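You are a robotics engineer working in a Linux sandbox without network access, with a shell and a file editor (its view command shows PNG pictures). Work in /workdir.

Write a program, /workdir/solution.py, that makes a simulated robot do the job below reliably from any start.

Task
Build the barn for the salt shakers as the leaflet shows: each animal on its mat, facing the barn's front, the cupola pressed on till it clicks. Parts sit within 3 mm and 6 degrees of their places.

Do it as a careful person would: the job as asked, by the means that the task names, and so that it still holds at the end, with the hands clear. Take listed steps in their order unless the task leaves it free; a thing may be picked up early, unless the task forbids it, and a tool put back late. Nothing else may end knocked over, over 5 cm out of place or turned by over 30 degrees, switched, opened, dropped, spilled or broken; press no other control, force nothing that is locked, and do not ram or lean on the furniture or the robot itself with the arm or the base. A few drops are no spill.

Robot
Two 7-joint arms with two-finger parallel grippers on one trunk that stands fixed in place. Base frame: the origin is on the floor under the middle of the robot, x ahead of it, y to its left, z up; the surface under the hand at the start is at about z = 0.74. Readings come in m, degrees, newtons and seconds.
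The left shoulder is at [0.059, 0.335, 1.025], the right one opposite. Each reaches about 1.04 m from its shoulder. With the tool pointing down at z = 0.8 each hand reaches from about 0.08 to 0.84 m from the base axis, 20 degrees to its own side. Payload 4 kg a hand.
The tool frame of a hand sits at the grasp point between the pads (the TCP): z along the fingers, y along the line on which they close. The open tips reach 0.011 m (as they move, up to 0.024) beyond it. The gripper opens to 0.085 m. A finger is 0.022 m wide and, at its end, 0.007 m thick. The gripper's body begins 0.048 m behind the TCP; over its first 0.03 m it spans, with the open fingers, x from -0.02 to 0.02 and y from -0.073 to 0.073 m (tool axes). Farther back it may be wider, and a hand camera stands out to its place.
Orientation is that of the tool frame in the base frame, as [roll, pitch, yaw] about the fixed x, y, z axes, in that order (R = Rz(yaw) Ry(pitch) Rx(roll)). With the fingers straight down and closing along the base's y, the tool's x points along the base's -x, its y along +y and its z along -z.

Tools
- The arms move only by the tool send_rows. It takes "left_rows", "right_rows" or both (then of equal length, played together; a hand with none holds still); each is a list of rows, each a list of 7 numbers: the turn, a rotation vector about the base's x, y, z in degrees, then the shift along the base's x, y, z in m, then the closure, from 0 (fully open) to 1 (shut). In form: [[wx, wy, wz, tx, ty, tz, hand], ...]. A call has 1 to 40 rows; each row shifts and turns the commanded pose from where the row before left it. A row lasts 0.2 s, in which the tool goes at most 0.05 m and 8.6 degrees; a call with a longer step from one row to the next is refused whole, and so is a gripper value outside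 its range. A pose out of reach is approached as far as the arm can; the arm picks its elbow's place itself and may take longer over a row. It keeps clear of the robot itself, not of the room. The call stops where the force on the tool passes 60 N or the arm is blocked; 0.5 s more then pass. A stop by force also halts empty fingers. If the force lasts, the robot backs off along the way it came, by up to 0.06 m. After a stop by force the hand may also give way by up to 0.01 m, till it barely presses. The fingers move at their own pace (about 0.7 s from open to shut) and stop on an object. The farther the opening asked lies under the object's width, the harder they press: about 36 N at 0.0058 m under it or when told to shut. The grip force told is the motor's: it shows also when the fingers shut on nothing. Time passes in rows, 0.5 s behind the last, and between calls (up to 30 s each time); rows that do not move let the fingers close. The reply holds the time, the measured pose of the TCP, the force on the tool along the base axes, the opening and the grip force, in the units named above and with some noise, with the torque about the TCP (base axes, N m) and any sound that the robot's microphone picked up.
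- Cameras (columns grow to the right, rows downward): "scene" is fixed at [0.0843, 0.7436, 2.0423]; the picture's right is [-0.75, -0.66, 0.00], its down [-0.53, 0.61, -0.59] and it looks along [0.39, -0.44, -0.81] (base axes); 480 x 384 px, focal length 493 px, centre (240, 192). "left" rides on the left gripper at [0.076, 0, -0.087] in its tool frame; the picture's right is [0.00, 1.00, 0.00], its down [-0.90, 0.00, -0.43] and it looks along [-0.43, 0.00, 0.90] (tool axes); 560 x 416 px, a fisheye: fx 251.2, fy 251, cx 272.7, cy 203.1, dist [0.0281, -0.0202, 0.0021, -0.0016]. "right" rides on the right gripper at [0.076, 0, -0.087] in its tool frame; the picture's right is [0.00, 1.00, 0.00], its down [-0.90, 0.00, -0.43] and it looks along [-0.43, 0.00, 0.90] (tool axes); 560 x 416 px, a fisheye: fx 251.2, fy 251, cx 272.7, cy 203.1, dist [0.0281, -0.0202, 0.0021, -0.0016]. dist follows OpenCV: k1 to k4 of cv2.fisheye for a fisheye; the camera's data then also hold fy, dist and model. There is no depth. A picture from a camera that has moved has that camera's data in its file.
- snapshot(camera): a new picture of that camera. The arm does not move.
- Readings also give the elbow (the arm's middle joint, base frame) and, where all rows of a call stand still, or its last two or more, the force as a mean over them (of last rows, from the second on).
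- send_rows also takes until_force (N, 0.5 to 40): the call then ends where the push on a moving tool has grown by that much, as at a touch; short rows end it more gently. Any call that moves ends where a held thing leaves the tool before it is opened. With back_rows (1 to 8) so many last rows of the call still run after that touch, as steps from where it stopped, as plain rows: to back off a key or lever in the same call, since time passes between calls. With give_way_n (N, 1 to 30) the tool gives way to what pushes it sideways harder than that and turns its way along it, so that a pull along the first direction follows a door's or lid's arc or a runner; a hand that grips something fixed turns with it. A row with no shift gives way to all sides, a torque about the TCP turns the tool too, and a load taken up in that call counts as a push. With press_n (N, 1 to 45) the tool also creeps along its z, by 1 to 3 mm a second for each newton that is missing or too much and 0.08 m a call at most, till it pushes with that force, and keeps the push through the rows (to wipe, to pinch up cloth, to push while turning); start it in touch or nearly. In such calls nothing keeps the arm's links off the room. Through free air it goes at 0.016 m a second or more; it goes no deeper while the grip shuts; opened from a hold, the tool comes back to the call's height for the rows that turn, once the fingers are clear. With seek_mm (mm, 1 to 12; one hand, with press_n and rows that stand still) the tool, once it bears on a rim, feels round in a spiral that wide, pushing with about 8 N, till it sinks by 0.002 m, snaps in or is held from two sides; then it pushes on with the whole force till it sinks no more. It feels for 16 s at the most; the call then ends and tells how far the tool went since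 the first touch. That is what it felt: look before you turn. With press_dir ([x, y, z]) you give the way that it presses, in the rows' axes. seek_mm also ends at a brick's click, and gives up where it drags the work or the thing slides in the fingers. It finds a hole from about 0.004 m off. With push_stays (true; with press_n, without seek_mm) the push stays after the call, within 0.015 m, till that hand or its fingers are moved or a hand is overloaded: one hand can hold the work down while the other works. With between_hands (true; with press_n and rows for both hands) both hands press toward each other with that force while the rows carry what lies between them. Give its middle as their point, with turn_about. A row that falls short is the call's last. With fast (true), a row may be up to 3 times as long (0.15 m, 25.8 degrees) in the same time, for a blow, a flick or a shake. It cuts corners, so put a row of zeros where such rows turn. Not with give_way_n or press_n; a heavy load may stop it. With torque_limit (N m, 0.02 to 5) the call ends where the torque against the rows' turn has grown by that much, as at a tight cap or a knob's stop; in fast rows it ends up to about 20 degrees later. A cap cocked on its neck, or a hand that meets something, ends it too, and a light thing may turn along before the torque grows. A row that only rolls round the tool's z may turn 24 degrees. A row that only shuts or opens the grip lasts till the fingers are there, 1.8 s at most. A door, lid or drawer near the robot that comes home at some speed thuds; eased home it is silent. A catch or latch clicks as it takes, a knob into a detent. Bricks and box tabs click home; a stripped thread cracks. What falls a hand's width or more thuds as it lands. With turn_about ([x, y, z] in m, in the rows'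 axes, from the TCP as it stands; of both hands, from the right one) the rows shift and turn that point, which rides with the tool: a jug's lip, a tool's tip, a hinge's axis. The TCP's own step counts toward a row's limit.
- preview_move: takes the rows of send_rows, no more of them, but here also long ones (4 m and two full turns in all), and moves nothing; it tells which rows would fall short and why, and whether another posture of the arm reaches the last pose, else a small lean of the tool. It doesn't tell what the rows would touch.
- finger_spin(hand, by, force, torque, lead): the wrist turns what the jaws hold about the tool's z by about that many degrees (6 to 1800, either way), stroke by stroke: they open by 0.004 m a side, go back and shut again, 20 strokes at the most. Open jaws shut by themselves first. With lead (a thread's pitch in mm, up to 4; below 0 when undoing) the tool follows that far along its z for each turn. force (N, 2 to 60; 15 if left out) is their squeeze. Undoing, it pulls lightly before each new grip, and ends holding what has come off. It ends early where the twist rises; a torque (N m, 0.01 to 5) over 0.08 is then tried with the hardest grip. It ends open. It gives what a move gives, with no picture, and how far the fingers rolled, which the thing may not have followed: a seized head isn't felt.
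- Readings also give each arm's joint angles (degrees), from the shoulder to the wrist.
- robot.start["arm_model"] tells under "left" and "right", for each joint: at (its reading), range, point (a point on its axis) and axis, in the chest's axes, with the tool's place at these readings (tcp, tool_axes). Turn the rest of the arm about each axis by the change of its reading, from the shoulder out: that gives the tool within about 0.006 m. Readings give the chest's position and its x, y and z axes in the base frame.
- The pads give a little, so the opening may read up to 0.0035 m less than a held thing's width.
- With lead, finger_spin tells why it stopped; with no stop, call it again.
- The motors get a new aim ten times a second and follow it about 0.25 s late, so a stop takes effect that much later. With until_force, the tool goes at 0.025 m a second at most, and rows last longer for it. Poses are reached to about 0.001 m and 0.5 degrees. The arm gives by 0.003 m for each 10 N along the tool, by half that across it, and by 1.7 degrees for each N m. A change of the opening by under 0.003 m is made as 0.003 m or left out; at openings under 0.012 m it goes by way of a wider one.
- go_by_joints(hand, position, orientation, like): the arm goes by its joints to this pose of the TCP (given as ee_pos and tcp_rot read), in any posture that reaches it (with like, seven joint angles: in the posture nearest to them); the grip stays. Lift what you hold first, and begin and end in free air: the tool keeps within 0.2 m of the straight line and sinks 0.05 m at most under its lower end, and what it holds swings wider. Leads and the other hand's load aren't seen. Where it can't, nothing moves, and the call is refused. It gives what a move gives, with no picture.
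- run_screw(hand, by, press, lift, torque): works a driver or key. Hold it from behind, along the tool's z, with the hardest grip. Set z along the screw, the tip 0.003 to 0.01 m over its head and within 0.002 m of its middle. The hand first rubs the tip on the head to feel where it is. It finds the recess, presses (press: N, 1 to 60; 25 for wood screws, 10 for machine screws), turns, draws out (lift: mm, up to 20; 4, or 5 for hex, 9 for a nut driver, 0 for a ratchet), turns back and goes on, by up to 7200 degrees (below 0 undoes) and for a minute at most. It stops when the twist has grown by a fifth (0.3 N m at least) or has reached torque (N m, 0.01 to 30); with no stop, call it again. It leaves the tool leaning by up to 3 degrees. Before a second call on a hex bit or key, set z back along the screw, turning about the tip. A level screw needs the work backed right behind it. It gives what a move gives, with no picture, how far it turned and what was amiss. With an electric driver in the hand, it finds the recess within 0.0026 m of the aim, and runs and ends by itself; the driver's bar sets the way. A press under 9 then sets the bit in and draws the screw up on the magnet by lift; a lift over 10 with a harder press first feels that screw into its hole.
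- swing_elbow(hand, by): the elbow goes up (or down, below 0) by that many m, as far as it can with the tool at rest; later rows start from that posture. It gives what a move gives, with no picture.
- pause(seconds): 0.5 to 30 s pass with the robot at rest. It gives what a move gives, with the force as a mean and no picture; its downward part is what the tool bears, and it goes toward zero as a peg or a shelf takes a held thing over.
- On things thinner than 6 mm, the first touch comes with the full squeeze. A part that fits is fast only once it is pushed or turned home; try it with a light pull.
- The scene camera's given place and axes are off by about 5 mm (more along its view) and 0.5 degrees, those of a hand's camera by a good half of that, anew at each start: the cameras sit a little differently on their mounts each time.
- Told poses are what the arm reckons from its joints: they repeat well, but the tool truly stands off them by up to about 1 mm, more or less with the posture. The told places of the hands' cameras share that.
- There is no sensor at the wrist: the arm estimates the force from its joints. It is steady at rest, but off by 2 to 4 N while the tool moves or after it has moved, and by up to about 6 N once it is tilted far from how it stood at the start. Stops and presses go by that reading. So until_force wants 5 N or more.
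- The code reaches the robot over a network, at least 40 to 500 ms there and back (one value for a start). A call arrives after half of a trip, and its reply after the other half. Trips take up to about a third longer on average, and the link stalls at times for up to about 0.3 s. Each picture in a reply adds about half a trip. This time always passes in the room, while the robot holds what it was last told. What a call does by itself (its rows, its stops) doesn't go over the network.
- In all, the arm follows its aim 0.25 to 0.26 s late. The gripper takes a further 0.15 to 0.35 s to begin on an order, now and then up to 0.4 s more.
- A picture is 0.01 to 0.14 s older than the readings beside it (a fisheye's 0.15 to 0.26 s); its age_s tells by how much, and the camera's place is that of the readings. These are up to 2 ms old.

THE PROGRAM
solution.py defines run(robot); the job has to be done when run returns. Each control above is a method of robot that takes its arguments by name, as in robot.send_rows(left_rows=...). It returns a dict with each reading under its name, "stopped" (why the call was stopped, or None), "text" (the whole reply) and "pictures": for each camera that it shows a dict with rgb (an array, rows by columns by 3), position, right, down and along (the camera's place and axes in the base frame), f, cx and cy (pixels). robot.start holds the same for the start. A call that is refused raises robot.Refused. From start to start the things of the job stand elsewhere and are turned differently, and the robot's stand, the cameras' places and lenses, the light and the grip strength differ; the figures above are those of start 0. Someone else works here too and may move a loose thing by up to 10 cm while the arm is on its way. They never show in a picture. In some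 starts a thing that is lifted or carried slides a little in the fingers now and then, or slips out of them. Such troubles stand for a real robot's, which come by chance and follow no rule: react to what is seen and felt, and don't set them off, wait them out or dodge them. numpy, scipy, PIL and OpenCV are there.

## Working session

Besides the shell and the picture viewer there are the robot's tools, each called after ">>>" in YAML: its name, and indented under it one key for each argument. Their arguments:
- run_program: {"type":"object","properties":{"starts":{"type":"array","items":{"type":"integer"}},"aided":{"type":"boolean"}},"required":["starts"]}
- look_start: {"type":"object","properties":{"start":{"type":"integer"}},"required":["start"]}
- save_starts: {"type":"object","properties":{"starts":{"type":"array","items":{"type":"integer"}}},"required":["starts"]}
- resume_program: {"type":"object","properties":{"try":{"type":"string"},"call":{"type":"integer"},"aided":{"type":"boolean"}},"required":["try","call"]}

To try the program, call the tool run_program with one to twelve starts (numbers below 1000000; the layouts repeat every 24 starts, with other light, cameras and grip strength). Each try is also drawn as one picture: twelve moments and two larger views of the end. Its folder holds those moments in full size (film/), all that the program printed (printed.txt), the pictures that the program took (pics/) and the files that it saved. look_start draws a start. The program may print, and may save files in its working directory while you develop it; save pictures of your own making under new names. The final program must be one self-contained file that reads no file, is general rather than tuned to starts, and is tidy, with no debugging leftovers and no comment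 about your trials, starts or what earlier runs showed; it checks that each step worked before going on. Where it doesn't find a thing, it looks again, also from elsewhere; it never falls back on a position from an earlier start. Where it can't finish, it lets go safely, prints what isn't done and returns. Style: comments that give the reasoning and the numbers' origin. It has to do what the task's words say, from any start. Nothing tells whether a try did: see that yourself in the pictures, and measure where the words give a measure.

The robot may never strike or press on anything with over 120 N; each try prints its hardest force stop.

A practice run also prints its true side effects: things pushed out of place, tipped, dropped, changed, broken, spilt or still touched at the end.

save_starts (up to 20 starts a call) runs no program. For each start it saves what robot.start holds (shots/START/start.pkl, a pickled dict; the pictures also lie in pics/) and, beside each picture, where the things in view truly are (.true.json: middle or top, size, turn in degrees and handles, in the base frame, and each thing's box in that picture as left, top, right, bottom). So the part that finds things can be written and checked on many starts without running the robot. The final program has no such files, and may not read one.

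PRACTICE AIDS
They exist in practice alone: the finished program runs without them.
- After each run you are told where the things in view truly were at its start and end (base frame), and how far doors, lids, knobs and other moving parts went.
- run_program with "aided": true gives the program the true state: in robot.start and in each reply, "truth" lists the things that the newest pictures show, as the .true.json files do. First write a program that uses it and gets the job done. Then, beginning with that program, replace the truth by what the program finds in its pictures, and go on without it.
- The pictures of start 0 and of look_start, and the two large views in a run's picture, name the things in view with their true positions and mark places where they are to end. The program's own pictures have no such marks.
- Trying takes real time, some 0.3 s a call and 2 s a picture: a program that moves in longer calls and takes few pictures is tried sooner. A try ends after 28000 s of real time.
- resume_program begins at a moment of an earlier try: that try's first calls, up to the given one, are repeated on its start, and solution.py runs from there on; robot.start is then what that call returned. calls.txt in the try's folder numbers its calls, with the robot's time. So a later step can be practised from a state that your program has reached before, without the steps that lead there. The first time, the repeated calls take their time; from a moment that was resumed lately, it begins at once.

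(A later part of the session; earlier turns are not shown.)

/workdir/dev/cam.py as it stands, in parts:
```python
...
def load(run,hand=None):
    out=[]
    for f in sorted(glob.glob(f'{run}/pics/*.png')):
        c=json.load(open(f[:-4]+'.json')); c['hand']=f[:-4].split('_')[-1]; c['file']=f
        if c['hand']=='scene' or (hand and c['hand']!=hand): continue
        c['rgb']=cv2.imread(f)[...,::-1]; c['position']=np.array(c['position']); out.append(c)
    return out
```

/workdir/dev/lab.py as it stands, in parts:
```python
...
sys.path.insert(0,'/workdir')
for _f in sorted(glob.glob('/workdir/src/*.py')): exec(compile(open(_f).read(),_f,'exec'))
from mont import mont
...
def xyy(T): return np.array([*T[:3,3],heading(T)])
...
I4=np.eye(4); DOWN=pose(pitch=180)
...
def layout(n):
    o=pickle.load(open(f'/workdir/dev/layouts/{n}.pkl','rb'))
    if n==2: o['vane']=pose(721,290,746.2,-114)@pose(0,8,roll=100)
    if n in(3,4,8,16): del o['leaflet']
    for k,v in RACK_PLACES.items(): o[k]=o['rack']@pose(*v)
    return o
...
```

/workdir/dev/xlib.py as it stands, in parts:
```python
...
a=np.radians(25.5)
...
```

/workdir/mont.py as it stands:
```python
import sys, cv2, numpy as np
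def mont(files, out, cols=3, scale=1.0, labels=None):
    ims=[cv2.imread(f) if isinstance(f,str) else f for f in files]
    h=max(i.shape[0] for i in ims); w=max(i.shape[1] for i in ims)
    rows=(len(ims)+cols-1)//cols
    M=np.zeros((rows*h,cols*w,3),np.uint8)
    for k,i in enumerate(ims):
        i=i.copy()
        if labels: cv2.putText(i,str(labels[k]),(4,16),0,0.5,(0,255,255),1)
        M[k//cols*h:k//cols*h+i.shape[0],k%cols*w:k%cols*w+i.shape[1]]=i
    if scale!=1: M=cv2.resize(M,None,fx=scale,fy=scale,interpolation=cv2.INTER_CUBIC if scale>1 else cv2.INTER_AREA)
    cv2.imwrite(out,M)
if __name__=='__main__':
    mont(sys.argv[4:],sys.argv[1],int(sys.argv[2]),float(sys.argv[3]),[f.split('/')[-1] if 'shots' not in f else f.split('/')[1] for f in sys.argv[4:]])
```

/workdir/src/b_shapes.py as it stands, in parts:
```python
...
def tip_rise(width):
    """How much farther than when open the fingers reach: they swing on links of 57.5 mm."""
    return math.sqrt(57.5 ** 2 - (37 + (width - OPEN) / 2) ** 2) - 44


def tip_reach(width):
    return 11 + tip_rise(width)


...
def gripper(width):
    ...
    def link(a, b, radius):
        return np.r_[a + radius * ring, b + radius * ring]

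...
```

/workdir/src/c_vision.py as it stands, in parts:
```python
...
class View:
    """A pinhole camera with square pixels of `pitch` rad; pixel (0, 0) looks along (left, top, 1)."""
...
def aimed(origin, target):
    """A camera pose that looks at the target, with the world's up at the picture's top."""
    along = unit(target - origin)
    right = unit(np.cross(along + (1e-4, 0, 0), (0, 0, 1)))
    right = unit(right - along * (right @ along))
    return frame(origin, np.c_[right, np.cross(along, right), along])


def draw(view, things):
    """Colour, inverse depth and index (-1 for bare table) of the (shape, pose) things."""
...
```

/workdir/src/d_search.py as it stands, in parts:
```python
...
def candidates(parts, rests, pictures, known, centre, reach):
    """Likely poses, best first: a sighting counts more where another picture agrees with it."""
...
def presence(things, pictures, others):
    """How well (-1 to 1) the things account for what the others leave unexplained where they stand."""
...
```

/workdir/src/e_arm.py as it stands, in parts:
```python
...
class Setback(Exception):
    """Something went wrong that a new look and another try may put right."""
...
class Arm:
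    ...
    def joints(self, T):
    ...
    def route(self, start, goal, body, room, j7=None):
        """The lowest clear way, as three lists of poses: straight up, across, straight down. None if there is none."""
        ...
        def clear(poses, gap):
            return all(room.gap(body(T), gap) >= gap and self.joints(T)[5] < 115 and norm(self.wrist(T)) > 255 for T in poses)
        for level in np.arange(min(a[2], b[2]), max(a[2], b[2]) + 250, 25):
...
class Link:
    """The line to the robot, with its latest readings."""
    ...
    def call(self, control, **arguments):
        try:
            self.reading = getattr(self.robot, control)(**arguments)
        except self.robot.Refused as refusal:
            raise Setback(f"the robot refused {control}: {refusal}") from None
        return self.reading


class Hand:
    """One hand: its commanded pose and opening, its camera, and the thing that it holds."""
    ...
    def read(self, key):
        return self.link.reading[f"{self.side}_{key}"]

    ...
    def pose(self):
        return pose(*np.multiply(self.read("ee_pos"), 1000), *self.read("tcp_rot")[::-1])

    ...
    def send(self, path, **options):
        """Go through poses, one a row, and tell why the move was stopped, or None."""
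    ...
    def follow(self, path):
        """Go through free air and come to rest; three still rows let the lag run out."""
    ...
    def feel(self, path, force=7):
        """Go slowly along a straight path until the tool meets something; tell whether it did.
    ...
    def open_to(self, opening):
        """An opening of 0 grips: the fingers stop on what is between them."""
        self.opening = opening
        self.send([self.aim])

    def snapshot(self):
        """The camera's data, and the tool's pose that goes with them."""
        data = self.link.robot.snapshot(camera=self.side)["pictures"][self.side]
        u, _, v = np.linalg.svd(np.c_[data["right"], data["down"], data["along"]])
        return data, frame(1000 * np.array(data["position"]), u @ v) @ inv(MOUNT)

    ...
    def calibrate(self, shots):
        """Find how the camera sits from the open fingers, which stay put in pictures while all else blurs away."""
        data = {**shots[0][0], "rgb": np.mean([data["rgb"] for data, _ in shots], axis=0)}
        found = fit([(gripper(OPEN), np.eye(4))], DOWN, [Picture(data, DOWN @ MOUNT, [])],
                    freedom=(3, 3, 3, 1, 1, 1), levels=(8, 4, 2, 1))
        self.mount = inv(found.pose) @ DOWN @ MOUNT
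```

```bash
cd /workdir && cat > src/f_grasps.py <<'E'


# ----------------------------------------------------------------------------
# Grasps, in each thing's own frame, and the choice among them.
# ----------------------------------------------------------------------------

# A felt grasp takes a thing by so little that its depth is found by touch.
Grasp = collections.namedtuple("Grasp", "tool width cost felt")
Access = collections.namedtuple("Access", "opening margin retreat")
Plan = collections.namedtuple("Plan", "hand grasp goal")

CLEAR = 16          # lifted by this, a part's tabs (10) are well out of their slots
FEEL_FROM = 8       # a felt grasp is approached to this height, and from there straight down
LEAST_GAP = 1.5     # three times what a close look errs by


def bites(centre, width, past, turns=(0,), sides=(0,), cost=0):
    """Grasps whose fingertips go `past` a centre, closing along y turned by `turns` and tipped by `sides`."""
    return [Grasp(pose(*centre, turn, roll=side) @ pose(pitch=-lean) @ pose(yaw=flip) @ DOWN @ pose(z=past - tip_reach(width)),
                  width, cost + abs(side) / 40 + abs(lean) / 300, False)
            for turn, side, lean, flip in itertools.product(turns, sides, range(-90, 91, 15), (0, 180))]


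def pinches(top, width, depth, leans, cost=0, on_corner=False):
    """Felt grasps that close along x, with the pads' lowest edge at a depth under the level frame `top`.
    The pads' ends are flat to 7.9 either side; `on_corner` puts a leaning pad's low corner under the frame."""
    grasps = []
    for lean, flip in itertools.product(leans, (90, -90)):
        corner = 7.9 * np.sign(lean)
        tips = top @ pose(z=-depth, roll=lean) @ pose(y=corner)
        if not on_corner:
            tips = shifted(tips, -top[:3, 1] * (inv(top) @ tips)[1, 3])
        grasps.append(Grasp(tips @ pose(yaw=flip) @ DOWN @ pose(z=-tip_reach(width)), width, cost + abs(lean) / 60, True))
    return grasps


def plate_bites(offsets, z, thickness, past):
    return [grasp for x in offsets for grasp in bites((x, 0, z), thickness, past, cost=abs(x) / 100)]


VANE_LYING = pose(z=TABLE_Z + 6.2, roll=100)        # on its collar and the edge of its arrow
TIPS = (0, -8, 8, -16, 16, -24, 24)
GRASPS = {
    # The base has nothing to hold but the 74.2 between two slots; the fingers go 6.4 into them.
    BASE: [grasp for x in (0, -STALL, STALL) for grasp in
           pinches(pose(x, MAT_Y), 74.2, 6.3, range(-36, 37, 6), cost=1.5 * abs(x) / STALL)],
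    BACK_WALL: plate_bites((0, -30, 30, -60, 60, -90, 90), 76, 8, 8),
    END_WALL: plate_bites((0, -18, 18), 80, 8, 8),
    DIVIDER: plate_bites((0, -14, 14), 41, 8, 6),
    GATE: plate_bites((0, -19, 19, -23, 23), 22, 6, 5),
    GABLE: plate_bites((0,), 90, 6, 8),
    RAIL: plate_bites((0, -12, 12, -16, 16, -68, 68), 15, 6, 6),
    LOFT: bites((0, 0, 18), 10, 8, turns=(90,)) + bites((0, 0, 18), 40, 8, cost=0.7),
    ROOF: bites((0, 0, 133), 32, 7, turns=(0, 90)) + bites((0, 0, 135), 32, 5, turns=(0, 90), cost=0.3),
    COW: bites((0, 3, 30.2), 25.8, 6, turns=(90,), sides=TIPS),
    PIG: bites((0, 2, 22.8), 30, 7, turns=(90,), sides=TIPS),
    RABBIT: bites((0, -14.3, 35.6), 20.6, 6, turns=(90,), sides=TIPS),
    HEN: bites((0, -12.8, 54.6), 15.8, 7, turns=(90,), sides=TIPS[:3]),
    OWL: bites((0, 0, 50), 34.4, 7, turns=(90,), sides=TIPS[:3]),
    CUPOLA: bites((0, 0, 23), 32, 10, turns=range(0, 180, 30)),
    # Lying, the vane is taken by the two ends of its arrow, 2.6 over the table; standing, by the arrow's faces.
    VANE: pinches(pose(z=ARROW_Z, roll=-100), 52.2, 2.4, (0, 12, 24, 36), on_corner=True) + bites((0, 0, ARROW_Z), 3, 7),
}


def access(name, T, grasp, room):
    """How the fingers best get to and from a grasp on a thing at T, or None: their opening, the
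    least gap on the way, and how far back along the tool the hand is free to open fully."""
    tool, itself = T @ grasp.tool, Room([] if grasp.felt else [(SHAPES[name], T)])
    if grasp.felt:
        tool = raised(tool, FEEL_FROM)

    def hand(width, back):
        return [(shape, tool @ pose(z=-back)) for shape in (gripper(round(width)), WRIST)]
    # Shut to within 2 of the thing on either side, the fingers must not have met another part of it yet.
    if min(itself.gap(hand(grasp.width + 4, 0), 1), room.gap(hand(grasp.width, 0), 1)) < 1:
        return None
    margin, opening = LEAST_GAP, None
    # Under 13 the gripper would open by way of a wider opening. The base's slots leave 1 of play a side.
    for width in (76.3,) if name == "base" else np.clip(grasp.width + np.array([7, 10, 14, 20]), 13, OPEN):
        way = [part for back in (0, 8, 18, 30, 45) for part in hand(width, back)]
        least = itself.gap(way, room.gap(way, 8))
        if least > margin:
            margin, opening = least, width
    retreat = next((back for back in (70, 90, 120) if opening and room.gap(hand(OPEN, back), 15) >= 15), None)
    return Access(opening, margin, retreat) if retreat else None


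def effort(arm, tool):
    """What speaks against working with the tool there: little ease, or much lean."""
    ease = min(arm.ease(tool), arm.ease(raised(tool, 30)), arm.ease(tool @ pose(z=-70)) + 0.1)
    return 1 - ease + (angle(tool[:3, 2], (0, 0, -1)) / 50) ** 2 if ease >= 0 else math.inf


def hover(name, goal, room):
    """Where a thing waits over its goal: a little to one side if it would else brush past a neighbour."""
    def clearance(T):
        return room.gap([(SHAPES[name], T)], 5.5)
    return max((raised(goal, CLEAR) @ pose(x, y) for x, y in ((0, 0), (0, -7), (7, 0), (-7, 0), (0, 7))), key=clearance)


def choose(hands, name, start, goals, room, avoid=()):
    """The best way to carry a thing from its start to one of the goals, or None."""
    options = []
    for (index, grasp), hand in itertools.product(enumerate(GRASPS[SHAPES[name]]), hands):
        taking = grasp.cost + effort(hand.arm, start @ grasp.tool) + sum(grasp is tried for tried in avoid)
        if taking < math.inf:
            options += [(taking + effort(hand.arm, goal @ grasp.tool), index, number, hand) for number, goal in enumerate(goals)]

    @functools.lru_cache(maxsize=None)
    def tightness(index, number):
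        way = access(name, start if number is None else goals[number], GRASPS[SHAPES[name]][index], room)
        return (max(7 - way.margin, 0) / 4) ** 2 if way else math.inf
    best, plan = math.inf, None
    for cost, index, number, hand in sorted(options, key=lambda option: option[0]):
        if cost >= best:
            break
        if cost + tightness(index, None) >= best or cost + tightness(index, None) + tightness(index, number) >= best:
            continue
        grasp, goal = GRASPS[SHAPES[name]][index], goals[number]
        body = functools.partial(hand.body, width=grasp.width, load=(SHAPES[name], inv(grasp.tool)))
        if hand.arm.route(raised(start, CLEAR) @ grasp.tool, hover(name, goal, room) @ grasp.tool, body, room):
            best, plan = cost + tightness(index, None) + tightness(index, number), Plan(hand, grasp, number)
    return plan
E
cat > src/g_scene.py <<'E'


# ----------------------------------------------------------------------------
# The scene: where each thing is thought to be, and how that is kept up to date.
# ----------------------------------------------------------------------------

# How each loose thing rests on the table, in the order of the search: large and plain things first.
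RESTS = {"rack": pose(z=TABLE_Z + 16), "base": pose(z=TABLE_Z + 20), "loft": pose(z=TABLE_Z + LOFT_THICK),
         "roof": pose(z=TABLE_Z + TAB), "leaflet": pose(z=TABLE_Z + 6, roll=-30),
         **dict.fromkeys(("owl", "hen", "pig", "cupola", "rabbit", "cow"), pose(z=TABLE_Z)), "vane": VANE_LYING}
THERE = 0.5         # the presence from which a thing counts as seen where it is expected


def placed(parts, T):
    return [(shape, T @ place) for shape, place in parts]


class Scene:
    def __init__(self):
        self.poses, self.supports = {}, {}      # a thing without a support rests on the table

    def add(self, name, T, support=None):
        self.poses[name], self.supports[name] = T, support

    def remove(self, name):
        del self.poses[name], self.supports[name]

    def stack(self, name):
        """A thing and all that stands on it."""
        return [name] + [top for other, support in self.supports.items() if support == name for top in self.stack(other)]

    def foot(self, name):
        return self.foot(self.supports[name]) if self.supports[name] else name

    def things(self, but=()):
        return [(SHAPES[name], T) for name, T in self.poses.items() if name not in but]

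    def parts(self, name):
        return [(SHAPES[top], inv(self.poses[name]) @ self.poses[top]) for top in self.stack(name)]

    def move(self, name, T):
        by = T @ inv(self.poses[name])
        for top in self.stack(name):
            self.poses[top] = by @ self.poses[top]

    def room(self, but=()):
        return Room([TABLE, *self.things(but)])

    def refit(self, name, pictures, loads=(), levels=(5, 3, 1.7, 1)):
        """Correct where a thing stands on the table; tell whether the pictures show it there."""
        parts, others = self.parts(name), [*self.things(self.stack(name)), *loads]
        found = fit(parts, self.poses[name], pictures, others, levels=levels)
        if presence(placed(parts, found.pose), pictures, others) < THERE:
            return False
        self.move(name, found.pose)
        return True

    def align(self, support, pictures, loads=()):
        """Take out what each camera's told pose is off by (1 mm, 0.3 degrees), so that
        whatever is then measured in the pictures is measured from this support."""
        T, others = self.poses[support], [*self.things(self.stack(support)), *loads]
        for picture in pictures:
            found = fit(self.parts(support), T, [picture], others, (1.2, 1.2, 1.2, 0.3, 0.3, 0.3), levels=(1.7, 1))
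            picture.move(T @ inv(found.pose))

    def search(self, name, parts, pictures, centre, reach):
        """(presence, pose) of the likeliest place on the table for some parts, within reach of a centre."""
        known = self.things(self.stack(name) if name in self.poses else ())
        room, large = Room(known), SHAPES[name].radius > 180
        guesses = candidates(parts, [RESTS[name]], pictures, known, centre, reach)
        best = 0, None
        for guess in itertools.islice((T for T in guesses if room.gap(placed(parts, T), 0) > -8), 4):
            T = fit(parts, guess, pictures, known, levels=(6, 3, 1.7) if large else (3, 1.7)).pose
            if room.gap(placed(parts, T), 0) > -3:
                best = max(best, (presence(placed(parts, T), pictures, known), T), key=lambda found: found[0])
        return best


def viewpoints(hand, targets, others, room, unlike):
    """Up to three tool poses, best first, from which a hand's camera sees much of some things,
    and from another side than the cameras at the places `unlike`."""
    corners = np.concatenate([apply(T, shape.corners) for shape, T in targets])
    centre, size = (corners.min(0) + corners.max(0)) / 2, norm(np.ptp(corners, axis=0)) / 2
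    now = hand.aim @ hand.mount

    def worth(eye, hiders):
        pitch = size / norm(centre - eye) / 14
        owner = draw(View(aimed(eye, centre), pitch, -16 * pitch, -16 * pitch, 33, 33), targets + hiders)[2]
        baseline = min((min(angle(eye - centre, side * (old - centre)) for side in (1, -1)) for old in unlike), default=90)
        return math.sqrt(np.sum((owner >= 0) & (owner < len(targets)))) * pitch * min(baseline / 50, 1)

    def tool_for(eye):
        # The things are to appear over the fingers: in the picture's middle, or to one side of it.
        tools = [aimed(eye, centre) @ pose(yaw=roll) @ pose(roll=-8) @ pose(pitch=aside) @ inv(hand.mount)
                 for roll in range(0, 360, 30) for aside in (0, -28, 28)]
        eased = [(hand.arm.ease(T), T) for T in tools]
        usable = sorted(((apart(hand.aim, T)[1] / 120 - ease, index) for index, (ease, T) in enumerate(eased) if ease > 0.2))
        return next((tools[index] for _, index in usable[:6] if room.gap(hand.body(tools[index]), 30) >= 30), None)

    found = []
    ahead = apply(inv(now), centre)
    if ahead[2] > 0 and abs(ahead[0]) < 0.7 * ahead[2] and -0.5 < ahead[1] / ahead[2] < 0.1 and room.gap(hand.body(hand.aim), 25) >= 25:
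        found.append((1.5 * worth(now[:3, 3], others + hand.body(hand.aim)[:1]), hand.aim))       # staying saves a move
    eyes = [centre + pose(yaw=bearing, pitch=-rise)[:3, 0] * (size + distance)
            for bearing in range(0, 360, 24) for rise in (20, 40, 60, 85) for distance in (140, 210, 290)]
    tools = ((worth(eye, []), eye) for eye in eyes if norm(eye - hand.arm.shoulder) < REACH + 230)
    for bound, eye in sorted(tools, key=lambda option: -option[0]):
        if len(found) >= 3 and bound <= found[0][0]:
            break
        tool = tool_for(eye)
        if tool is not None:
            found = sorted([*found, (worth(eye, others), tool)], key=lambda option: -option[0])
    return [tool for value, tool in found[:3] if value > 0]
E
cat > src/h_handling.py <<'E'


# ----------------------------------------------------------------------------
# Handling: look, pick and place, with the other hand's camera as a second eye.
# ----------------------------------------------------------------------------

ARM_GAP = 30                    # between the two arms
IN_HAND = (4, 2, 4, 4, 7, 4)    # how far a thing may sit from where it was aimed at, in the tool's axes
AT_REST = (3, 3, 2, 3, 3, 6)    # and from where it was let go


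class Handler:
    def __init__(self, robot):
        self.link = Link(robot)
        self.hands = [Hand(self.link, side) for side in ("left", "right")]
        self.scene = Scene()

    def other(self, hand):
        return self.hands[hand is self.hands[0]]

    def loads(self):
        return [(SHAPES[hand.load], hand.pose @ hand.held) for hand in self.hands if hand.load]

    def make_way(self, hand, bodies):
        """Send the other hand home if it is where this one is going to be."""
        other = self.other(hand)
        if Room(other.body(other.aim)).gap(bodies, ARM_GAP) < ARM_GAP:
            if other.load or other.aim is other.arm.home:
                raise Setback("the arms are in each other's way")
            self.travel(other, other.arm.home, yielding=True)

    def travel(self, hand, goal, opening=None, yielding=False):
        """Take a hand to a pose by the lowest clear way. A yielding hand goes round the other one."""
        other = self.other(hand)
        body = hand.body if opening is None else functools.partial(hand.body, width=opening)
        room = Room([TABLE, *self.scene.things(), *(other.body(other.aim) if yielding else [])])
        legs = hand.arm.route(hand.aim, goal, body, room, hand.read("joint angles")[6])
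        if legs is None:
            raise Setback(f"there is no clear way for the {hand.side} hand")
        up, across, down = legs
        if not yielding:
            self.make_way(hand, [part for T in up + across + down for part in body(T)])
        if opening is not None:
            hand.opening = opening
        # Two still rows at each corner, which the arm would otherwise cut.
        path = up + up[-1:] * 2 + across
        if hand.load and down:
            hand.follow(path or [hand.aim])
            if hand.feel(between(hand.aim, goal, 5, 2)):
                raise Setback(f"the {hand.load} met something on its way down")
        else:
            hand.follow([*path, *path[-1:] * 2 * bool(down), *down[:-1], goal])

    def picture(self, hand, shot=None):
        picture, other = hand.picture(shot), self.other(hand)
        picture.riders += [(gripper(round(other.width)), other.pose), (WRIST, other.pose)]
        return picture

    def look(self, hand, targets, unlike=(), keep_off=()):
        """A picture of some things from a good place, or None where the hand has none."""
        other = self.other(hand)
        others = [thing for thing in self.scene.things() + other.body(other.aim, other.width)[:2]
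                  if not any(thing[1] is T for _, T in targets)]
        room = Room([TABLE, *self.scene.things(), *targets, *other.body(other.aim), *keep_off])
        for tool in viewpoints(hand, targets, others, room, unlike):
            try:
                if tool is not hand.aim or hand.opening != OPEN:
                    self.travel(hand, tool, OPEN, yielding=True)
                return self.picture(hand)
            except Setback:
                continue
        return None

    def both_views(self, hand, targets, keep_off=()):
        """Pictures of some things from this hand where it is, and from the other one."""
        second = self.look(self.other(hand), targets, [(hand.pose @ hand.mount)[:3, 3]], keep_off)
        return [self.picture(hand)] + ([second] if second else [])

    def plan(self, name, goals, avoid=()):
        plan = choose(self.hands, name, self.scene.poses[name], goals, self.scene.room([name]), avoid)
        if plan is None:
            raise Setback(f"no grasp takes the {name} to its place")
        return plan

    def confirm(self, name, pictures):
        """Correct where a thing is from close pictures, and look for it if it is not there."""
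        foot = self.scene.foot(name)
        if not self.scene.refit(foot, pictures, self.loads()):
            raise Setback(f"the {foot} is not where it was")

    def approach(self, name, plan):
        """Bring the open hand before a thing and look at it; tell how to go in, or None if it has moved."""
        hand, grasp, expected = plan.hand, plan.grasp, self.scene.poses[name]
        way = access(name, expected, grasp, self.scene.room([name]))
        ready = raised(expected @ grasp.tool, FEEL_FROM * grasp.felt)
        self.travel(hand, ready @ pose(z=-way.retreat), way.opening)
        self.make_way(hand, hand.body(ready))
        pictures = [self.picture(hand)]
        self.confirm(name, pictures)
        for near in self.neighbours(name):
            self.scene.refit(near, pictures, levels=(3, 1.7))
        moved = np.greater(apart(expected, self.scene.poses[name]), 8).any()
        return None if moved else access(name, self.scene.poses[name], grasp, self.scene.room([name]))

    def neighbours(self, name):
        """The small things on the table that the open hand (73 to either side) may touch when it takes this one."""
        here = self.scene.poses[name][:3, 3]
        return [other for other, T in self.scene.poses.items() if other != name and not self.scene.supports[other]
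                and SHAPES[other].radius < 60 and norm(T[:3, 3] - here) < 100]

    def grip(self, name, hand, grasp, way):
        """Go in and close on a thing; back out again if that does not feel as it should."""
        thing, outside = self.scene.poses[name], hand.aim
        tool = thing @ grasp.tool
        ready = raised(tool, FEEL_FROM * grasp.felt)
        hand.opening = way.opening
        hand.move(ready @ pose(z=-way.retreat), 8)
        try:
            if hand.feel(between(hand.aim, ready, 5, 2)):
                raise Setback(f"the fingers met something on their way to the {name}")
            if grasp.felt:
                hand.feel(between(ready, raised(tool, -5), 2, 2))
                if hand.pose[2, 3] > tool[2, 3] + 3.5:
                    raise Setback(f"the fingers did not get down beside the {name}")
                # The fingers grow longer as they close.
                hand.send([raised(hand.aim, 0.4 + tip_rise(grasp.width) - tip_rise(way.opening))])
            hand.open_to(0)
            # The pads give, so that a held thing reads up to 3.5 too narrow.
            if not -5 < hand.width - grasp.width < 2.5:
                raise Setback(f"the fingers closed to {hand.width:.0f} mm on the {name}, not to {grasp.width:.0f}")
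        except Setback:
            hand.open_to(way.opening)
            hand.send([*between(hand.aim, ready, 5, 2), *between(ready, outside, 12, 4)])
            raise
        hand.load, hand.held = name, inv(hand.pose) @ thing
        self.scene.remove(name)
        if hand.send(between(hand.aim, raised(hand.aim, CLEAR), 4, 2)):
            raise Setback(f"the {name} did not come up")

    def pick(self, name, goals, avoid):
        """Take a thing up so that it can be put at one of the goals, which may move with what is seen."""
        for _ in range(3):
            plan = self.plan(name, goals(), avoid)
            way = self.approach(name, plan)
            if way:
                avoid.append(plan.grasp)
                self.grip(name, plan.hand, plan.grasp, way)
                return plan
        raise Setback(f"the {name} is never where it was last seen")

    def measure(self, name, guess, pictures, support, freedom, axes):
        """The pose of a thing that is not in the scene, as measured from a support."""
        thing, others = [(SHAPES[name], np.eye(4))], self.scene.things()
        if support:
            if not self.scene.refit(self.scene.foot(support), pictures, placed(thing, guess), levels=(3, 1.7)):
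                raise Setback(f"the {self.scene.foot(support)} is not where it was")
            self.scene.align(support, pictures, placed(thing, guess))
        found = fit(thing, guess, pictures, self.scene.things(), freedom, axes, levels=(5, 3, 1.7, 1))
        if presence(placed(thing, found.pose), pictures, others) < THERE:
            raise Setback(f"the {name} is not to be seen where it should be")
        return found.pose

    def line_up(self, hand, grasp, goal, support):
        """Hold the load over its goal, as both cameras see it. Returns the tool's pose for the goal."""
        name = hand.load
        self.travel(hand, hover(name, goal(), self.scene.room()) @ inv(hand.held))
        for _ in range(3):
            before = goal() @ inv(hand.held)
            later = hand.body(before) + hand.body(before @ pose(z=-70), OPEN)
            pictures = self.both_views(hand, self.loads(), later)
            tool = hand.pose
            hand.held = inv(tool) @ self.measure(name, tool @ hand.held, pictures, support, IN_HAND, tool[:3, :3])
            tool = goal() @ inv(hand.held)
            hand.move(raised(tool, CLEAR - 2), 3)
            # A small correction is made to within the arm's 0.5 mm; a larger one is looked at again.
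            if np.less(apart(before, tool), 4).all():
                return tool
        raise Setback(f"the {name} does not stay put in the fingers")

    def lower(self, hand, tool):
        """Let the load down until it bears; tell how far above its place that is."""
        hand.feel(between(hand.aim, raised(tool, -5), 2, 2), force=8)
        return hand.pose[2, 3] - tool[2, 3]

    def release(self, hand, grasp, support):
        """Open the fingers no more than needed, and draw them back."""
        name, thing = hand.load, hand.pose @ hand.held
        grasp = grasp._replace(tool=inv(hand.held))
        way = access(name, thing, grasp, self.scene.room()) or Access(max(grasp.width + 7, 13), 0, 70)
        hand.open_to(way.opening)
        hand.load = None
        self.scene.add(name, thing, support)
        free = raised(hand.aim, FEEL_FROM * grasp.felt)
        hand.follow([*between(hand.aim, free, 4, 2), *between(free, free @ pose(z=-way.retreat), 10, 2)])

    def place(self, hand, grasp, goal, support):
        name = hand.load
        for _ in range(3):
            tool = self.line_up(hand, grasp, goal, support)
            above = self.lower(hand, tool)
            if above < 2.5:
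                self.release(hand, grasp, support)
                return
            hand.move(raised(tool, CLEAR), 4)
        raise Setback(f"the {name} does not go down into its place")

    def inspect(self, hand, name):
        """Measure where a thing has come to rest."""
        guess, support = self.scene.poses[name], self.scene.supports[name]
        pictures = self.both_views(hand, [(SHAPES[name], guess)])
        self.scene.remove(name)
        try:
            guess = self.measure(name, guess, pictures, support, AT_REST, np.eye(3))
        finally:
            self.scene.add(name, guess, support)
E
cat > src/i_task.py <<'E'


# ----------------------------------------------------------------------------
# The job.
# ----------------------------------------------------------------------------

LOFT_Z = WALL_HIGH + LOFT_THICK
EITHER_WAY, CROSSWISE, ANY_WAY = (0, 180), (90, -90), range(0, 360, 20)
# The leaflet's steps in their order: the part, what it stands on, its place in the
# base's frame (x to the right seen from the front, y to the back) and the yaws that fit.
STEPS = [("back wall", "base", (0, BACK_Y, 0), (0,)),
         ("right end wall", "base", (SIDE, MAT_Y, 0), CROSSWISE), ("left end wall", "base", (-SIDE, MAT_Y, 0), CROSSWISE),
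         ("cow", "base", (-STALL, MAT_Y, 0), (0,)), ("pig", "base", (0, MAT_Y, 0), (0,)), ("rabbit", "base", (STALL, MAT_Y, 0), (0,)),
         ("right divider", "base", (STALL / 2, MAT_Y, 0), CROSSWISE), ("left divider", "base", (-STALL / 2, MAT_Y, 0), CROSSWISE),
         ("right gate", "base", (STALL, GATE_Y, 0), (0,)), ("middle gate", "base", (0, GATE_Y, 0), (0,)),
         ("left gate", "base", (-STALL, GATE_Y, 0), (0,)),
         ("loft", "base", (0, MAT_Y, LOFT_Z), EITHER_WAY),
         ("gable", "loft", (0, MAT_Y + LOFT_SLOT_Y, LOFT_Z), (0,)),
         ("hen", "loft", (-LOFT_MAT, MAT_Y, LOFT_Z), (0,)), ("owl", "loft", (LOFT_MAT, MAT_Y, LOFT_Z), (0,)),
         ("rail", "loft", (0, MAT_Y - LOFT_SLOT_Y, LOFT_Z), (0,)),
         ("roof", "loft", (0, MAT_Y, LOFT_Z), EITHER_WAY),
         ("cupola", "roof", (0, MAT_Y, LOFT_Z + PLINTH), ANY_WAY),
         ("vane", "cupola", (0, MAT_Y, LOFT_Z + PLINTH + CUPOLA_HIGH), ANY_WAY)]

# Where the hands look from at first, as (x, y to the hand's own side, z, yaw, lean): they cover the table twice.
SURVEY = {"left": [(500, 360, 1040, 15, 0), (660, 330, 1120, 90, 0), (520, 120, 1040, 0, 0)],
          "right": [(500, 360, 1040, -15, 0), (680, 330, 1050, -15, 15), (660, 30, 1050, 0, 20), (500, 30, 1040, 0, 0)]}

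BARN = Shape(box(296, 132, (-20, 130), RED))        # the room that the barn will take near the table
SMALL = ("cow", "pig", "rabbit", "hen", "owl", "cupola", "vane")


class Builder(Handler):
    def unfold(self):
        """Raise both hands and take them home, elbows up."""
        for hand in self.hands:
            hand.move(raised(hand.aim, max(hand.arm.home[2, 3] - hand.aim[2, 3], 1)), 40)
        for hand in self.hands:
            home = hand.arm.home
            self.link.call("go_by_joints", hand=hand.side, position=(home[:3, 3] / 1000).tolist(), like=hand.arm.joints(home),
                           orientation=Rotation.from_matrix(home[:3, :3]).as_euler("xyz", degrees=True).tolist())
            hand.aim = hand.pose

    def overview(self):
        pictures = []
        for hand in self.hands:
            shots = []
            for x, y, z, yaw, lean in SURVEY[hand.side]:
                self.travel(hand, pose(x, y * hand.arm.sign, z, pitch=-lean) @ pose(yaw=yaw) @ DOWN, OPEN)
                shots.append(hand.snapshot())
            self.travel(hand, hand.arm.home)
            hand.calibrate(shots)
            pictures += [hand.picture(shot) for shot in shots]
        return pictures

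    def survey(self):
        pictures = self.overview()
        for name in RESTS:
            inmates = RACK_PLACES if name == "rack" else {}
            parts = [(SHAPES[name], np.eye(4)), *((SHAPES[part], pose(*at)) for part, at in inmates.items())]
            seen, T = self.scene.search(name, parts, pictures, np.array([600, 0]), 800)
            if seen > 0.45:
                self.scene.add(name, T)
                for part, at in inmates.items():
                    self.scene.add(part, T @ pose(*at), name)

    def crowding(self, site):
        """The loose things that would be in the barn's way at a site, or out of the hands' reach beside or behind it."""
        keep_clear = Room([(BARN, site), (BARN, site @ pose(y=130))])
        return [name for name in SMALL if name in self.scene.poses and not self.scene.supports[name]
                and keep_clear.gap([(SHAPES[name], self.scene.poses[name])], 55) < 55]

    def choose_site(self):
        """Where to build: facing the robot, where both hands reach all of the barn, with little to clear away."""
        here, fixed = self.scene.poses["base"], Room(self.scene.things(("base", *SMALL)))

        def drawback(site):
            x, y, turn = site[0, 3], site[1, 3], wrap(heading(site) + 90)
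            return ((x - 550) / 50) ** 2 + (y / 70) ** 2 + (turn / 25) ** 2 + (site is not here)
        sites = [here, *(pose(x, y, here[2, 3], yaw) for x in range(470, 631, 20) for y in range(-100, 101, 15) for yaw in range(-130, -49, 10))]
        best, choice = math.inf, None
        for site in sorted(sites, key=drawback):
            if drawback(site) >= best:
                break
            gap = fixed.gap([(BARN, site)], 40)
            cost = drawback(site) + ((40 - gap) / 15) ** 2 + 0.5 * len(self.crowding(site)) if gap > 12 else math.inf
            if cost < best:
                best, choice = cost, site
        if choice is None:
            raise Setback("there is no room to build the barn within reach")
        return choice

    def parking(self, name, site):
        """Free spots for a small thing, best first. They lie between other things, and so on the table."""
        here = self.scene.poses[name]
        feet = np.concatenate([apply(T, SHAPES[other].corners)[::2, :2] for other, T in self.scene.poses.items() if other != "leaflet"])
        walls = ConvexHull(feet).equations
        room = Room([*self.scene.things([name]), *((BARN, site @ pose(y=y)) for y in (-20, 130, 260))])
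        probe = Shape(lathe([(25, 0), (25, 40)], RED, sides=8))
        spots = []
        for x, y in itertools.product(range(340, 701, 20), range(-540, 541, 20)):
            if (walls @ (x, y, 1)).max() < -15:
                gap = room.gap([(probe, pose(x, y, TABLE_Z))], 60)
                if gap > 25:
                    spots.append((((60 - gap) / 20) ** 2 + math.hypot(x - here[0, 3], y - here[1, 3]) / 300, x, y))
        return [pose(x, y, yaw=heading(site) + turn) @ RESTS[name] for _, x, y in sorted(spots)[:6] for turn in (0, 90, 180, 270)]

    def carry(self, name, places, support=None):
        """Bring a thing to one of some places: poses in the base's frame if it gets a support, else on the table."""
        def goals():
            return [self.scene.poses["base"] @ place for place in places] if support else places
        plan = self.pick(name, goals, [])
        self.place(plan.hand, plan.grasp, lambda: goals()[plan.goal], support)
        self.inspect(plan.hand, name)
        self.scene.poses[name] = goals()[plan.goal]

    def lay_base(self):
        site = self.choose_site()
        for name in self.crowding(site):
            self.carry(name, self.parking(name, site))
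        if site is self.scene.poses["base"]:
            return
        if choose(self.hands, "base", self.scene.poses["base"], [site], self.scene.room(["base"])) is None:
            room = self.scene.room(["base"])
            halts = [pose(x, y, site[2, 3], yaw) for x in (560, 600, 640) for y in (-40, 0, 40) for yaw in range(0, 360, 20)]
            self.carry("base", [T for T in halts if room.gap([(BASE, raised(T, 20))], 15) >= 15])
        self.carry("base", [site])

    def build(self):
        self.unfold()
        self.survey()
        self.lay_base()
        for name, support, at, yaws in STEPS:
            self.carry(name, [pose(*at, yaw) for yaw in yaws], support)


def run(robot):
    Builder(robot).build()
E
cat > dev/mock.py <<'E'
"kinematic mock with perfect vision: tests the planning alone. usage: python dev/mock.py layouts..."
exec(open('/workdir/dev/lab.py').read())
import traceback
class Fake:
    class Refused(Exception): pass
    def __init__(s,n):
        st=pickle.load(open(f'/workdir/shots/{n}/start.pkl','rb')); s.start={k:v for k,v in st.items() if k!='pictures'}; s.r=dict(s.start); s.T={}; s.t=0; s.calls=0
        for h in('left','right'): s.T[h]=pose(*np.array(st[h+'_ee_pos'])*1000,*st[h+'_tcp_rot'][::-1])
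    def upd(s,h):
        T=s.T[h]; s.r=dict(s.r); s.r[h+'_ee_pos']=T[:3,3]/1000; s.r[h+'_tcp_rot']=Rotation.from_matrix(T[:3,:3]).as_euler('xyz',degrees=True)
        q=Arm(h).joints(T); old=s.r[h+'_joint angles'][6]; s.r[h+'_joint angles']=q
    def go_by_joints(s,hand,position,orientation,like):
        s.T[hand]=pose(*np.array(position)*1000,*orientation[::-1]); s.upd(hand); s.r['stopped']=None; return s.r
    def send_rows(s,left_rows=None,right_rows=None,until_force=None,**kw):
        h='left' if left_rows else 'right'; s.calls+=1; s.t+=0.7
        for r in left_rows or right_rows:
            assert norm(r[3:6])<=0.05 and norm(r[:3])<=8.6,r
            s.T[h]=frame(s.T[h][:3,3]+np.array(r[3:6])*1000,spin(r[:3])@s.T[h][:3,:3]); s.t+=max(.2,norm(r[3:6])/.025 if until_force else 0)
        s.upd(h); s.r[h+'_width']=max(OPEN*(1-r[6]),s.w)/1000 if r[6]==1 else OPEN*(1-r[6])/1000; s.r['stopped']=None; s.r['text']='click'; return s.r
    w=0
class Pic:
    def __init__(s,cam): s.camera=cam; s.riders=[]
class M(Builder):
    def survey(s):
        o=layout(s.n)
        if s.n in LEAF: o['leaflet']=pose(*LEAF[s.n][:2],746,LEAF[s.n][2],roll=-30)
        for k in RESTS:
            if k in o: s.scene.add(k,o[k])
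        for k in RACK_PLACES: s.scene.add(k,o[k],'rack')
        s.scene.refit=lambda *a,**k:True
    def picture(s,hand,shot=None): s.pics+=1; return Pic(hand.pose@hand.mount)
    def measure(s,name,guess,pictures,*a):
        if len(pictures)<2: s.log.append('ONEVIEW')
        return guess
    def lower(s,hand,tool): hand.feel(between(hand.aim,tool,2,2)); return 0
    def grip(s,name,hand,grasp,way):
        s.link.robot.w=grasp.width; old=hand.feel
        if grasp.felt:
            z=(s.scene.poses[name]@grasp.tool)[2,3]; hand.feel=lambda path,force=7:old([T for T in path if T[2,3]>=z-.5],force)
        super().grip(name,hand,grasp,way); hand.__dict__.pop('feel',None); s.way=way
    def pick(s,name,goals,avoid):
        s.cur=name; start=s.scene.poses[name]; t=time.time(); p=super().pick(name,goals,avoid); g=goals()[p.goal]; a=p.hand.arm
        w2=access(name,g,p.grasp,s.scene.room()); c=apply(p.grasp.tool,(0,0,tip_reach(p.grasp.width)))
        s.log.append('%-14s %s tip%s lean %2.0f/%2.0f side %2.0f ease %.1f/%.1f margin %.1f/%.1f to %s %.1fs'%(name,p.hand.side[0],c.round(),angle((start@p.grasp.tool)[:3,2],(0,0,-1)),angle((g@p.grasp.tool)[:3,2],(0,0,-1)),90-angle(p.grasp.tool[:3,1],(0,0,1)),a.ease(start@p.grasp.tool),a.ease(g@p.grasp.tool),s.way.margin,w2.margin,xyy(g).round(),time.time()-t))
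        return p
LEAF={0:(790,440,-80),12:(795,437,-93),1:(900,360,-90),3:(790,400,-90),4:(850,400,-85),8:(760,500,-90),16:(748,400,-87)}
if __name__=='__main__':
  V='-v' in sys.argv
  for n in [int(a) for a in sys.argv[1:] if a[0]!='-']:
    f=Fake(n); b=M(f); b.n=n; b.log=[]; b.pics=0; t=time.time(); res='OK'
    try: b.build()
    except Setback as e: res='FAIL %s: %s'%(b.cur,e)
    except Exception: res=traceback.format_exc()
    if V: print('\n'.join(b.log))
    print(n,res,'base',xyy(b.scene.poses.get('base',I4)).round(),'moves',sum(l!='ONEVIEW' for l in b.log),'oneview',b.log.count('ONEVIEW'),'sim %.0fs calls %d pics %d cpu %.0fs'%(f.t,f.calls,b.pics,time.time()-t),flush=True)
    pickle.dump(b.scene.poses,open(f'/workdir/v/end{n}.pkl','wb'))
E
python dev/mock.py 15 -v
```

```text
pig            r tip[ 1.  2. 16.] lean  8/ 8 side  8 ease 1.0/1.0 margin 6.1/8.0 to [380.  40. 740. -84.] 1.0s
15 FAIL vane: no grasp takes the vane to its place base [560. -45. 760. -84.] moves 1 oneview 0 sim 42s calls 15 pics 5 cpu 11s
```

```bash
cd /workdir && cat > t.py <<'E'
__name__='x'
exec(open('dev/mock.py').read())
import cProfile,pstats
f=Fake(15); b=M(f); b.n=15; b.log=[]; b.pics=0
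pr=cProfile.Profile(); pr.enable()
try: b.build()
except Setback as e: print(e)
pr.disable(); pstats.Stats(pr).sort_stats('cumtime').print_stats(22)
T=b.scene.poses['vane']; print(xyy(T)); room=b.scene.room(['vane'])
print(len(b.parking('vane',b.scene.poses['base'])))
for g in GRASPS[VANE][:8]: print([round(effort(h.arm,T@g.tool),2) for h in b.hands],access('vane',T,g,room),xyy(T@g.tool))
E
python t.py | cut -c1-150 | grep -v '^$'
```

```text
no grasp takes the vane to its place
         5176749 function calls (5173440 primitive calls) in 11.900 seconds
   Ordered by: cumulative time
   List reduced from 393 to 22 due to restriction <22>
   ncalls  tottime  percall  cumtime  percall filename:lineno(function)
        1    0.000    0.000   11.900   11.900 /workdir/src/i_task.py:129(build)
        1    0.000    0.000   11.897   11.897 /workdir/src/i_task.py:117(lay_base)
        2    0.000    0.000    9.371    4.686 /workdir/src/i_task.py:108(carry)
     3070    0.142    0.000    9.340    0.003 /workdir/src/a_geometry.py:227(gap)
    21141    1.204    0.000    6.506    0.000 /workdir/src/a_geometry.py:205(nearest)
        2    0.000    0.000    6.419    3.209 /workdir/src/h_handling.py:74(both_views)
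        2    0.000    0.000    6.419    3.209 /workdir/src/h_handling.py:59(look)
        2    0.003    0.002    6.400    3.200 /workdir/src/g_scene.py:79(viewpoints)
      147    0.039    0.000    5.812    0.040 /workdir/src/g_scene.py:92(tool_for)
        1    0.000    0.000    4.849    4.849 /workdir/src/h_handling.py:196(place)
   167944    4.847    0.000    4.847    0.000 {method 'reduce' of 'numpy.ufunc' objects}
        1    0.000    0.000    4.836    4.836 /workdir/src/h_handling.py:163(line_up)
     9555    0.035    0.000    4.717    0.000 /workdir/src/a_geometry.py:202(outside)
      173    0.000    0.000    4.678    0.027 {built-in method builtins.next}
      153    0.002    0.000    4.668    0.031 /workdir/src/g_scene.py:98(<genexpr>)
    52171    1.022    0.000    4.236    0.000 /workdir/src/a_geometry.py:98(outside)
    75601    0.033    0.000    3.262    0.000 {method 'max' of 'numpy.ndarray' objects}
        2    0.000    0.000    2.925    1.462 <string>:41(pick)
        2    0.000    0.000    2.914    1.457 /workdir/src/h_handling.py:140(pick)
        2    0.000    0.000    2.876    1.438 /workdir/src/h_handling.py:79(plan)
        2    0.010    0.005    2.875    1.438 /workdir/src/f_grasps.py:102(choose)
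[ 714.42 -119.36  746.2   -16.53]
24
[inf, 0.05] Access(opening=np.float64(59.2), margin=8, retreat=70) [ 708.65 -138.81  760.94 -106.53]
[inf, 0.05] Access(opening=np.float64(59.2), margin=8, retreat=70) [ 708.65 -138.81  760.94   73.47]
[inf, 0.06] Access(opening=np.float64(59.2), margin=8, retreat=70) [ 709.62 -135.53  762.13 -106.53]
[inf, 0.06] Access(opening=np.float64(59.2), margin=8, retreat=70) [ 709.62 -135.53  762.13   73.47]
[inf, 0.23] None [ 708.31 -139.97  762.37 -106.53]
[inf, 0.23] Access(opening=np.float64(59.2), margin=8, retreat=70) [ 708.31 -139.97  762.37   73.47]
[inf, 0.52] None [ 707.01 -144.36  761.63 -106.53]
[inf, 0.52] None [ 707.01 -144.36  761.63   73.47]
```

```bash
cd /workdir && python - <<'E'
p='src/a_geometry.py'; s=open(p).read()
s=s.replace('''        return (points @ self.normals.T - self.offsets).max(-1)''','''        return (self.normals @ points.T - self.offsets[:, None]).max(0)''')
s=s.replace('''        self.skins = {}

''','''        self.lows, self.highs = (np.array([end(s.corners, axis=0) for s in self.matter]) for end in (np.min, np.max))
        self.skins = {}

''')
s=s.replace('''        points = points[np.all((points > self.low - max(limit, 0)) & (points < self.high + max(limit, 0)), axis=1)]
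        return self.outside(points).min() if len(points) else limit
''','''        far = max(limit, 0)
        for axis in (2, 1, 0):
            points = points[np.abs(points[:, axis] - self.middle[axis]) < self.high[axis] - self.middle[axis] + far]
            if not len(points):
                return limit
        near = np.all((self.lows < points.max(0) + far) & (self.highs > points.min(0) - far), axis=1)
        return min((self.matter[index].outside(points).min() for index in np.flatnonzero(near)), default=limit)
''')
s=s[:s.index('    def gap(self, things, limit):')]+'''    def gaps(self, things, limit):
        """The distance, up to a limit, of each pair that may be nearer than that; below 0 where they overlap."""
        far = max(limit, 0)
        for shape, T in things:
            corners = apply(T, shape.corners)
            for index in np.flatnonzero(np.all((self.low < corners.max(0) + far) & (self.high > corners.min(0) - far), axis=1)):
                other, back = self.things[index]
                skin = shape.skin(12 if limit >= 15 else max(2.5, round(shape.radius / 25)))
                yield other.nearest(apply(back @ T, skin), limit)

    def gap(self, things, limit):
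        return min([limit, *self.gaps(things, limit)])

    def clears(self, things, gap):
        return all(found >= gap for found in self.gaps(things, gap))
'''
open(p,'w').write(s)
import re,glob
for p in glob.glob('src/*.py'):
    s=open(p).read()
    s=s.replace('room.gap(body(T), gap) >= gap','room.clears(body(T), gap)').replace('room.gap(hand(OPEN, back), 15) >= 15','room.clears(hand(OPEN, back), 15)')
    s=s.replace('room.gap(hand.body(tools[index]), 30) >= 30','room.clears(hand.body(tools[index]), 30)').replace('room.gap(hand.body(hand.aim), 25) >= 25','room.clears(hand.body(hand.aim), 25)')
    s=s.replace('if Room(other.body(other.aim)).gap(bodies, ARM_GAP) < ARM_GAP:','if not Room(other.body(other.aim)).clears(bodies, ARM_GAP):')
    s=s.replace('if min(itself.gap(hand(grasp.width + 4, 0), 1), room.gap(hand(grasp.width, 0), 1)) < 1:','if not (itself.clears(hand(grasp.width + 4, 0), 1) and room.clears(hand(grasp.width, 0), 1)):')
    s=s.replace('and keep_clear.gap([(SHAPES[name], self.scene.poses[name])], 55) < 55]','and not keep_clear.clears([(SHAPES[name], self.scene.poses[name])], 55)]')
    s=s.replace('room.gap([(BASE, raised(T, 20))], 15) >= 15','room.clears([(BASE, raised(T, 20))], 15)')
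    s=s.replace('room.gap(placed(parts, T), 0) > -8','room.clears(placed(parts, T), -8)').replace('room.gap(placed(parts, T), 0) > -3','room.clears(placed(parts, T), -3)')
    open(p,'w').write(s)
E
cat >> t.py <<'E'
for G in b.parking('vane',b.scene.poses['base'])[::3]:
    g=GRASPS[VANE][0]; h=b.hands[1]; body=functools.partial(h.body,width=g.width,load=(VANE,inv(g.tool)))
    print(xyy(G),effort(h.arm,G@g.tool),access('vane',G,g,room),h.arm.route(raised(T,16)@g.tool,hover('vane',G,room)@g.tool,body,room) is not None)
E
python t.py | cut -c1-150 | grep -v '^$'
```

```text
no grasp takes the vane to its place
         4909191 function calls (4905733 primitive calls) in 4.679 seconds
   Ordered by: cumulative time
   List reduced from 398 to 22 due to restriction <22>
   ncalls  tottime  percall  cumtime  percall filename:lineno(function)
        1    0.000    0.000    4.679    4.679 /workdir/src/i_task.py:129(build)
        1    0.000    0.000    4.675    4.675 /workdir/src/i_task.py:117(lay_base)
        2    0.000    0.000    3.925    1.963 /workdir/src/i_task.py:108(carry)
    12389    0.079    0.000    2.131    0.000 /workdir/src/a_geometry.py:233(gaps)
        2    0.000    0.000    2.040    1.020 /workdir/src/h_handling.py:74(both_views)
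        2    0.000    0.000    2.040    1.020 /workdir/src/h_handling.py:59(look)
        2    0.002    0.001    2.002    1.001 /workdir/src/g_scene.py:79(viewpoints)
        2    0.000    0.000    1.860    0.930 <string>:41(pick)
        2    0.000    0.000    1.853    0.926 /workdir/src/h_handling.py:140(pick)
        2    0.000    0.000    1.823    0.911 /workdir/src/h_handling.py:79(plan)
        2    0.010    0.005    1.822    0.911 /workdir/src/f_grasps.py:102(choose)
     1824    0.003    0.000    1.415    0.001 /workdir/src/a_geometry.py:243(gap)
      147    0.037    0.000    1.415    0.010 /workdir/src/g_scene.py:92(tool_for)
        1    0.000    0.000    1.322    1.322 /workdir/src/h_handling.py:196(place)
        1    0.000    0.000    1.311    1.311 /workdir/src/h_handling.py:163(line_up)
      112    0.002    0.000    1.254    0.011 /workdir/src/f_grasps.py:66(access)
      108    0.000    0.000    1.226    0.011 /workdir/src/f_grasps.py:110(tightness)
     9321    0.021    0.000    1.086    0.000 /workdir/src/a_geometry.py:216(skin)
     9321    0.277    0.000    0.775    0.000 /workdir/src/a_geometry.py:206(nearest)
     5659    0.045    0.000    0.746    0.000 /workdir/src/c_vision.py:75(aimed)
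        1    0.000    0.000    0.743    0.743 /workdir/src/h_handling.py:207(inspect)
1270/1121    0.001    0.000    0.732    0.001 {built-in method builtins.all}
[ 714.42 -119.36  746.2   -16.53]
24
[inf, 0.05] Access(opening=np.float64(59.2), margin=8, retreat=70) [ 708.65 -138.81  760.94 -106.53]
[inf, 0.05] Access(opening=np.float64(59.2), margin=8, retreat=70) [ 708.65 -138.81  760.94   73.47]
[inf, 0.06] Access(opening=np.float64(59.2), margin=8, retreat=70) [ 709.62 -135.53  762.13 -106.53]
[inf, 0.06] Access(opening=np.float64(59.2), margin=8, retreat=70) [ 709.62 -135.53  762.13   73.47]
[inf, 0.23] None [ 708.31 -139.97  762.37 -106.53]
[inf, 0.23] Access(opening=np.float64(59.2), margin=8, retreat=70) [ 708.31 -139.97  762.37   73.47]
[inf, 0.52] None [ 707.01 -144.36  761.63 -106.53]
[inf, 0.52] None [ 707.01 -144.36  761.63   73.47]
[ 680.   -340.    746.2   -83.98] inf None True
[ 680.   -340.    746.2  -173.98] 0.0 None True
[ 660.   -340.    746.2    96.02] 0.0 None False
[ 640.   -340.    746.2     6.02] 0.0 None False
[ 700.   -340.    746.2   -83.98] inf None False
[ 700.   -340.    746.2  -173.98] 0.0 None False
[ 700.   -360.    746.2    96.02] 0.0 None False
[ 680.   -360.    746.2     6.02] 0.0 None True
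```

```bash
cd /workdir && sed -i 's/lathe(\[(25, 0), (25, 40)\], RED, sides=8)/lathe([(25, 0), (25, 200)], RED, sides=8)/' src/i_task.py && python dev/mock.py 15 -v
```

```text
pig            r tip[ 1.  2. 16.] lean  8/ 8 side  8 ease 1.0/1.0 margin 6.1/8.0 to [380.  40. 740. -84.] 0.8s
vane           r tip[ 0. -2. 21.] lean  0/ 0 side -0 ease 1.0/1.0 margin 8.0/8.0 to [ 620. -240.  746.   96.] 0.6s
back wall      l tip[-0.  0. 68.] lean  0/ 0 side  0 ease 1.0/1.0 margin 7.0/8.0 to [606. -40. 760. -84.] 0.5s
right end wall l tip[-16.   0.  72.] lean 15/15 side  0 ease 1.0/1.0 margin 8.0/8.0 to [ 578. -169.  760.    6.] 0.1s
left end wall  l tip[ 0.  0. 72.] lean  0/ 0 side  0 ease 1.0/1.0 margin 8.0/8.0 to [552.  79. 760.   6.] 0.1s
15 FAIL cow: no grasp takes the cow to its place base [560. -45. 760. -84.] moves 5 oneview 0 sim 225s calls 71 pics 25 cpu 7s
```

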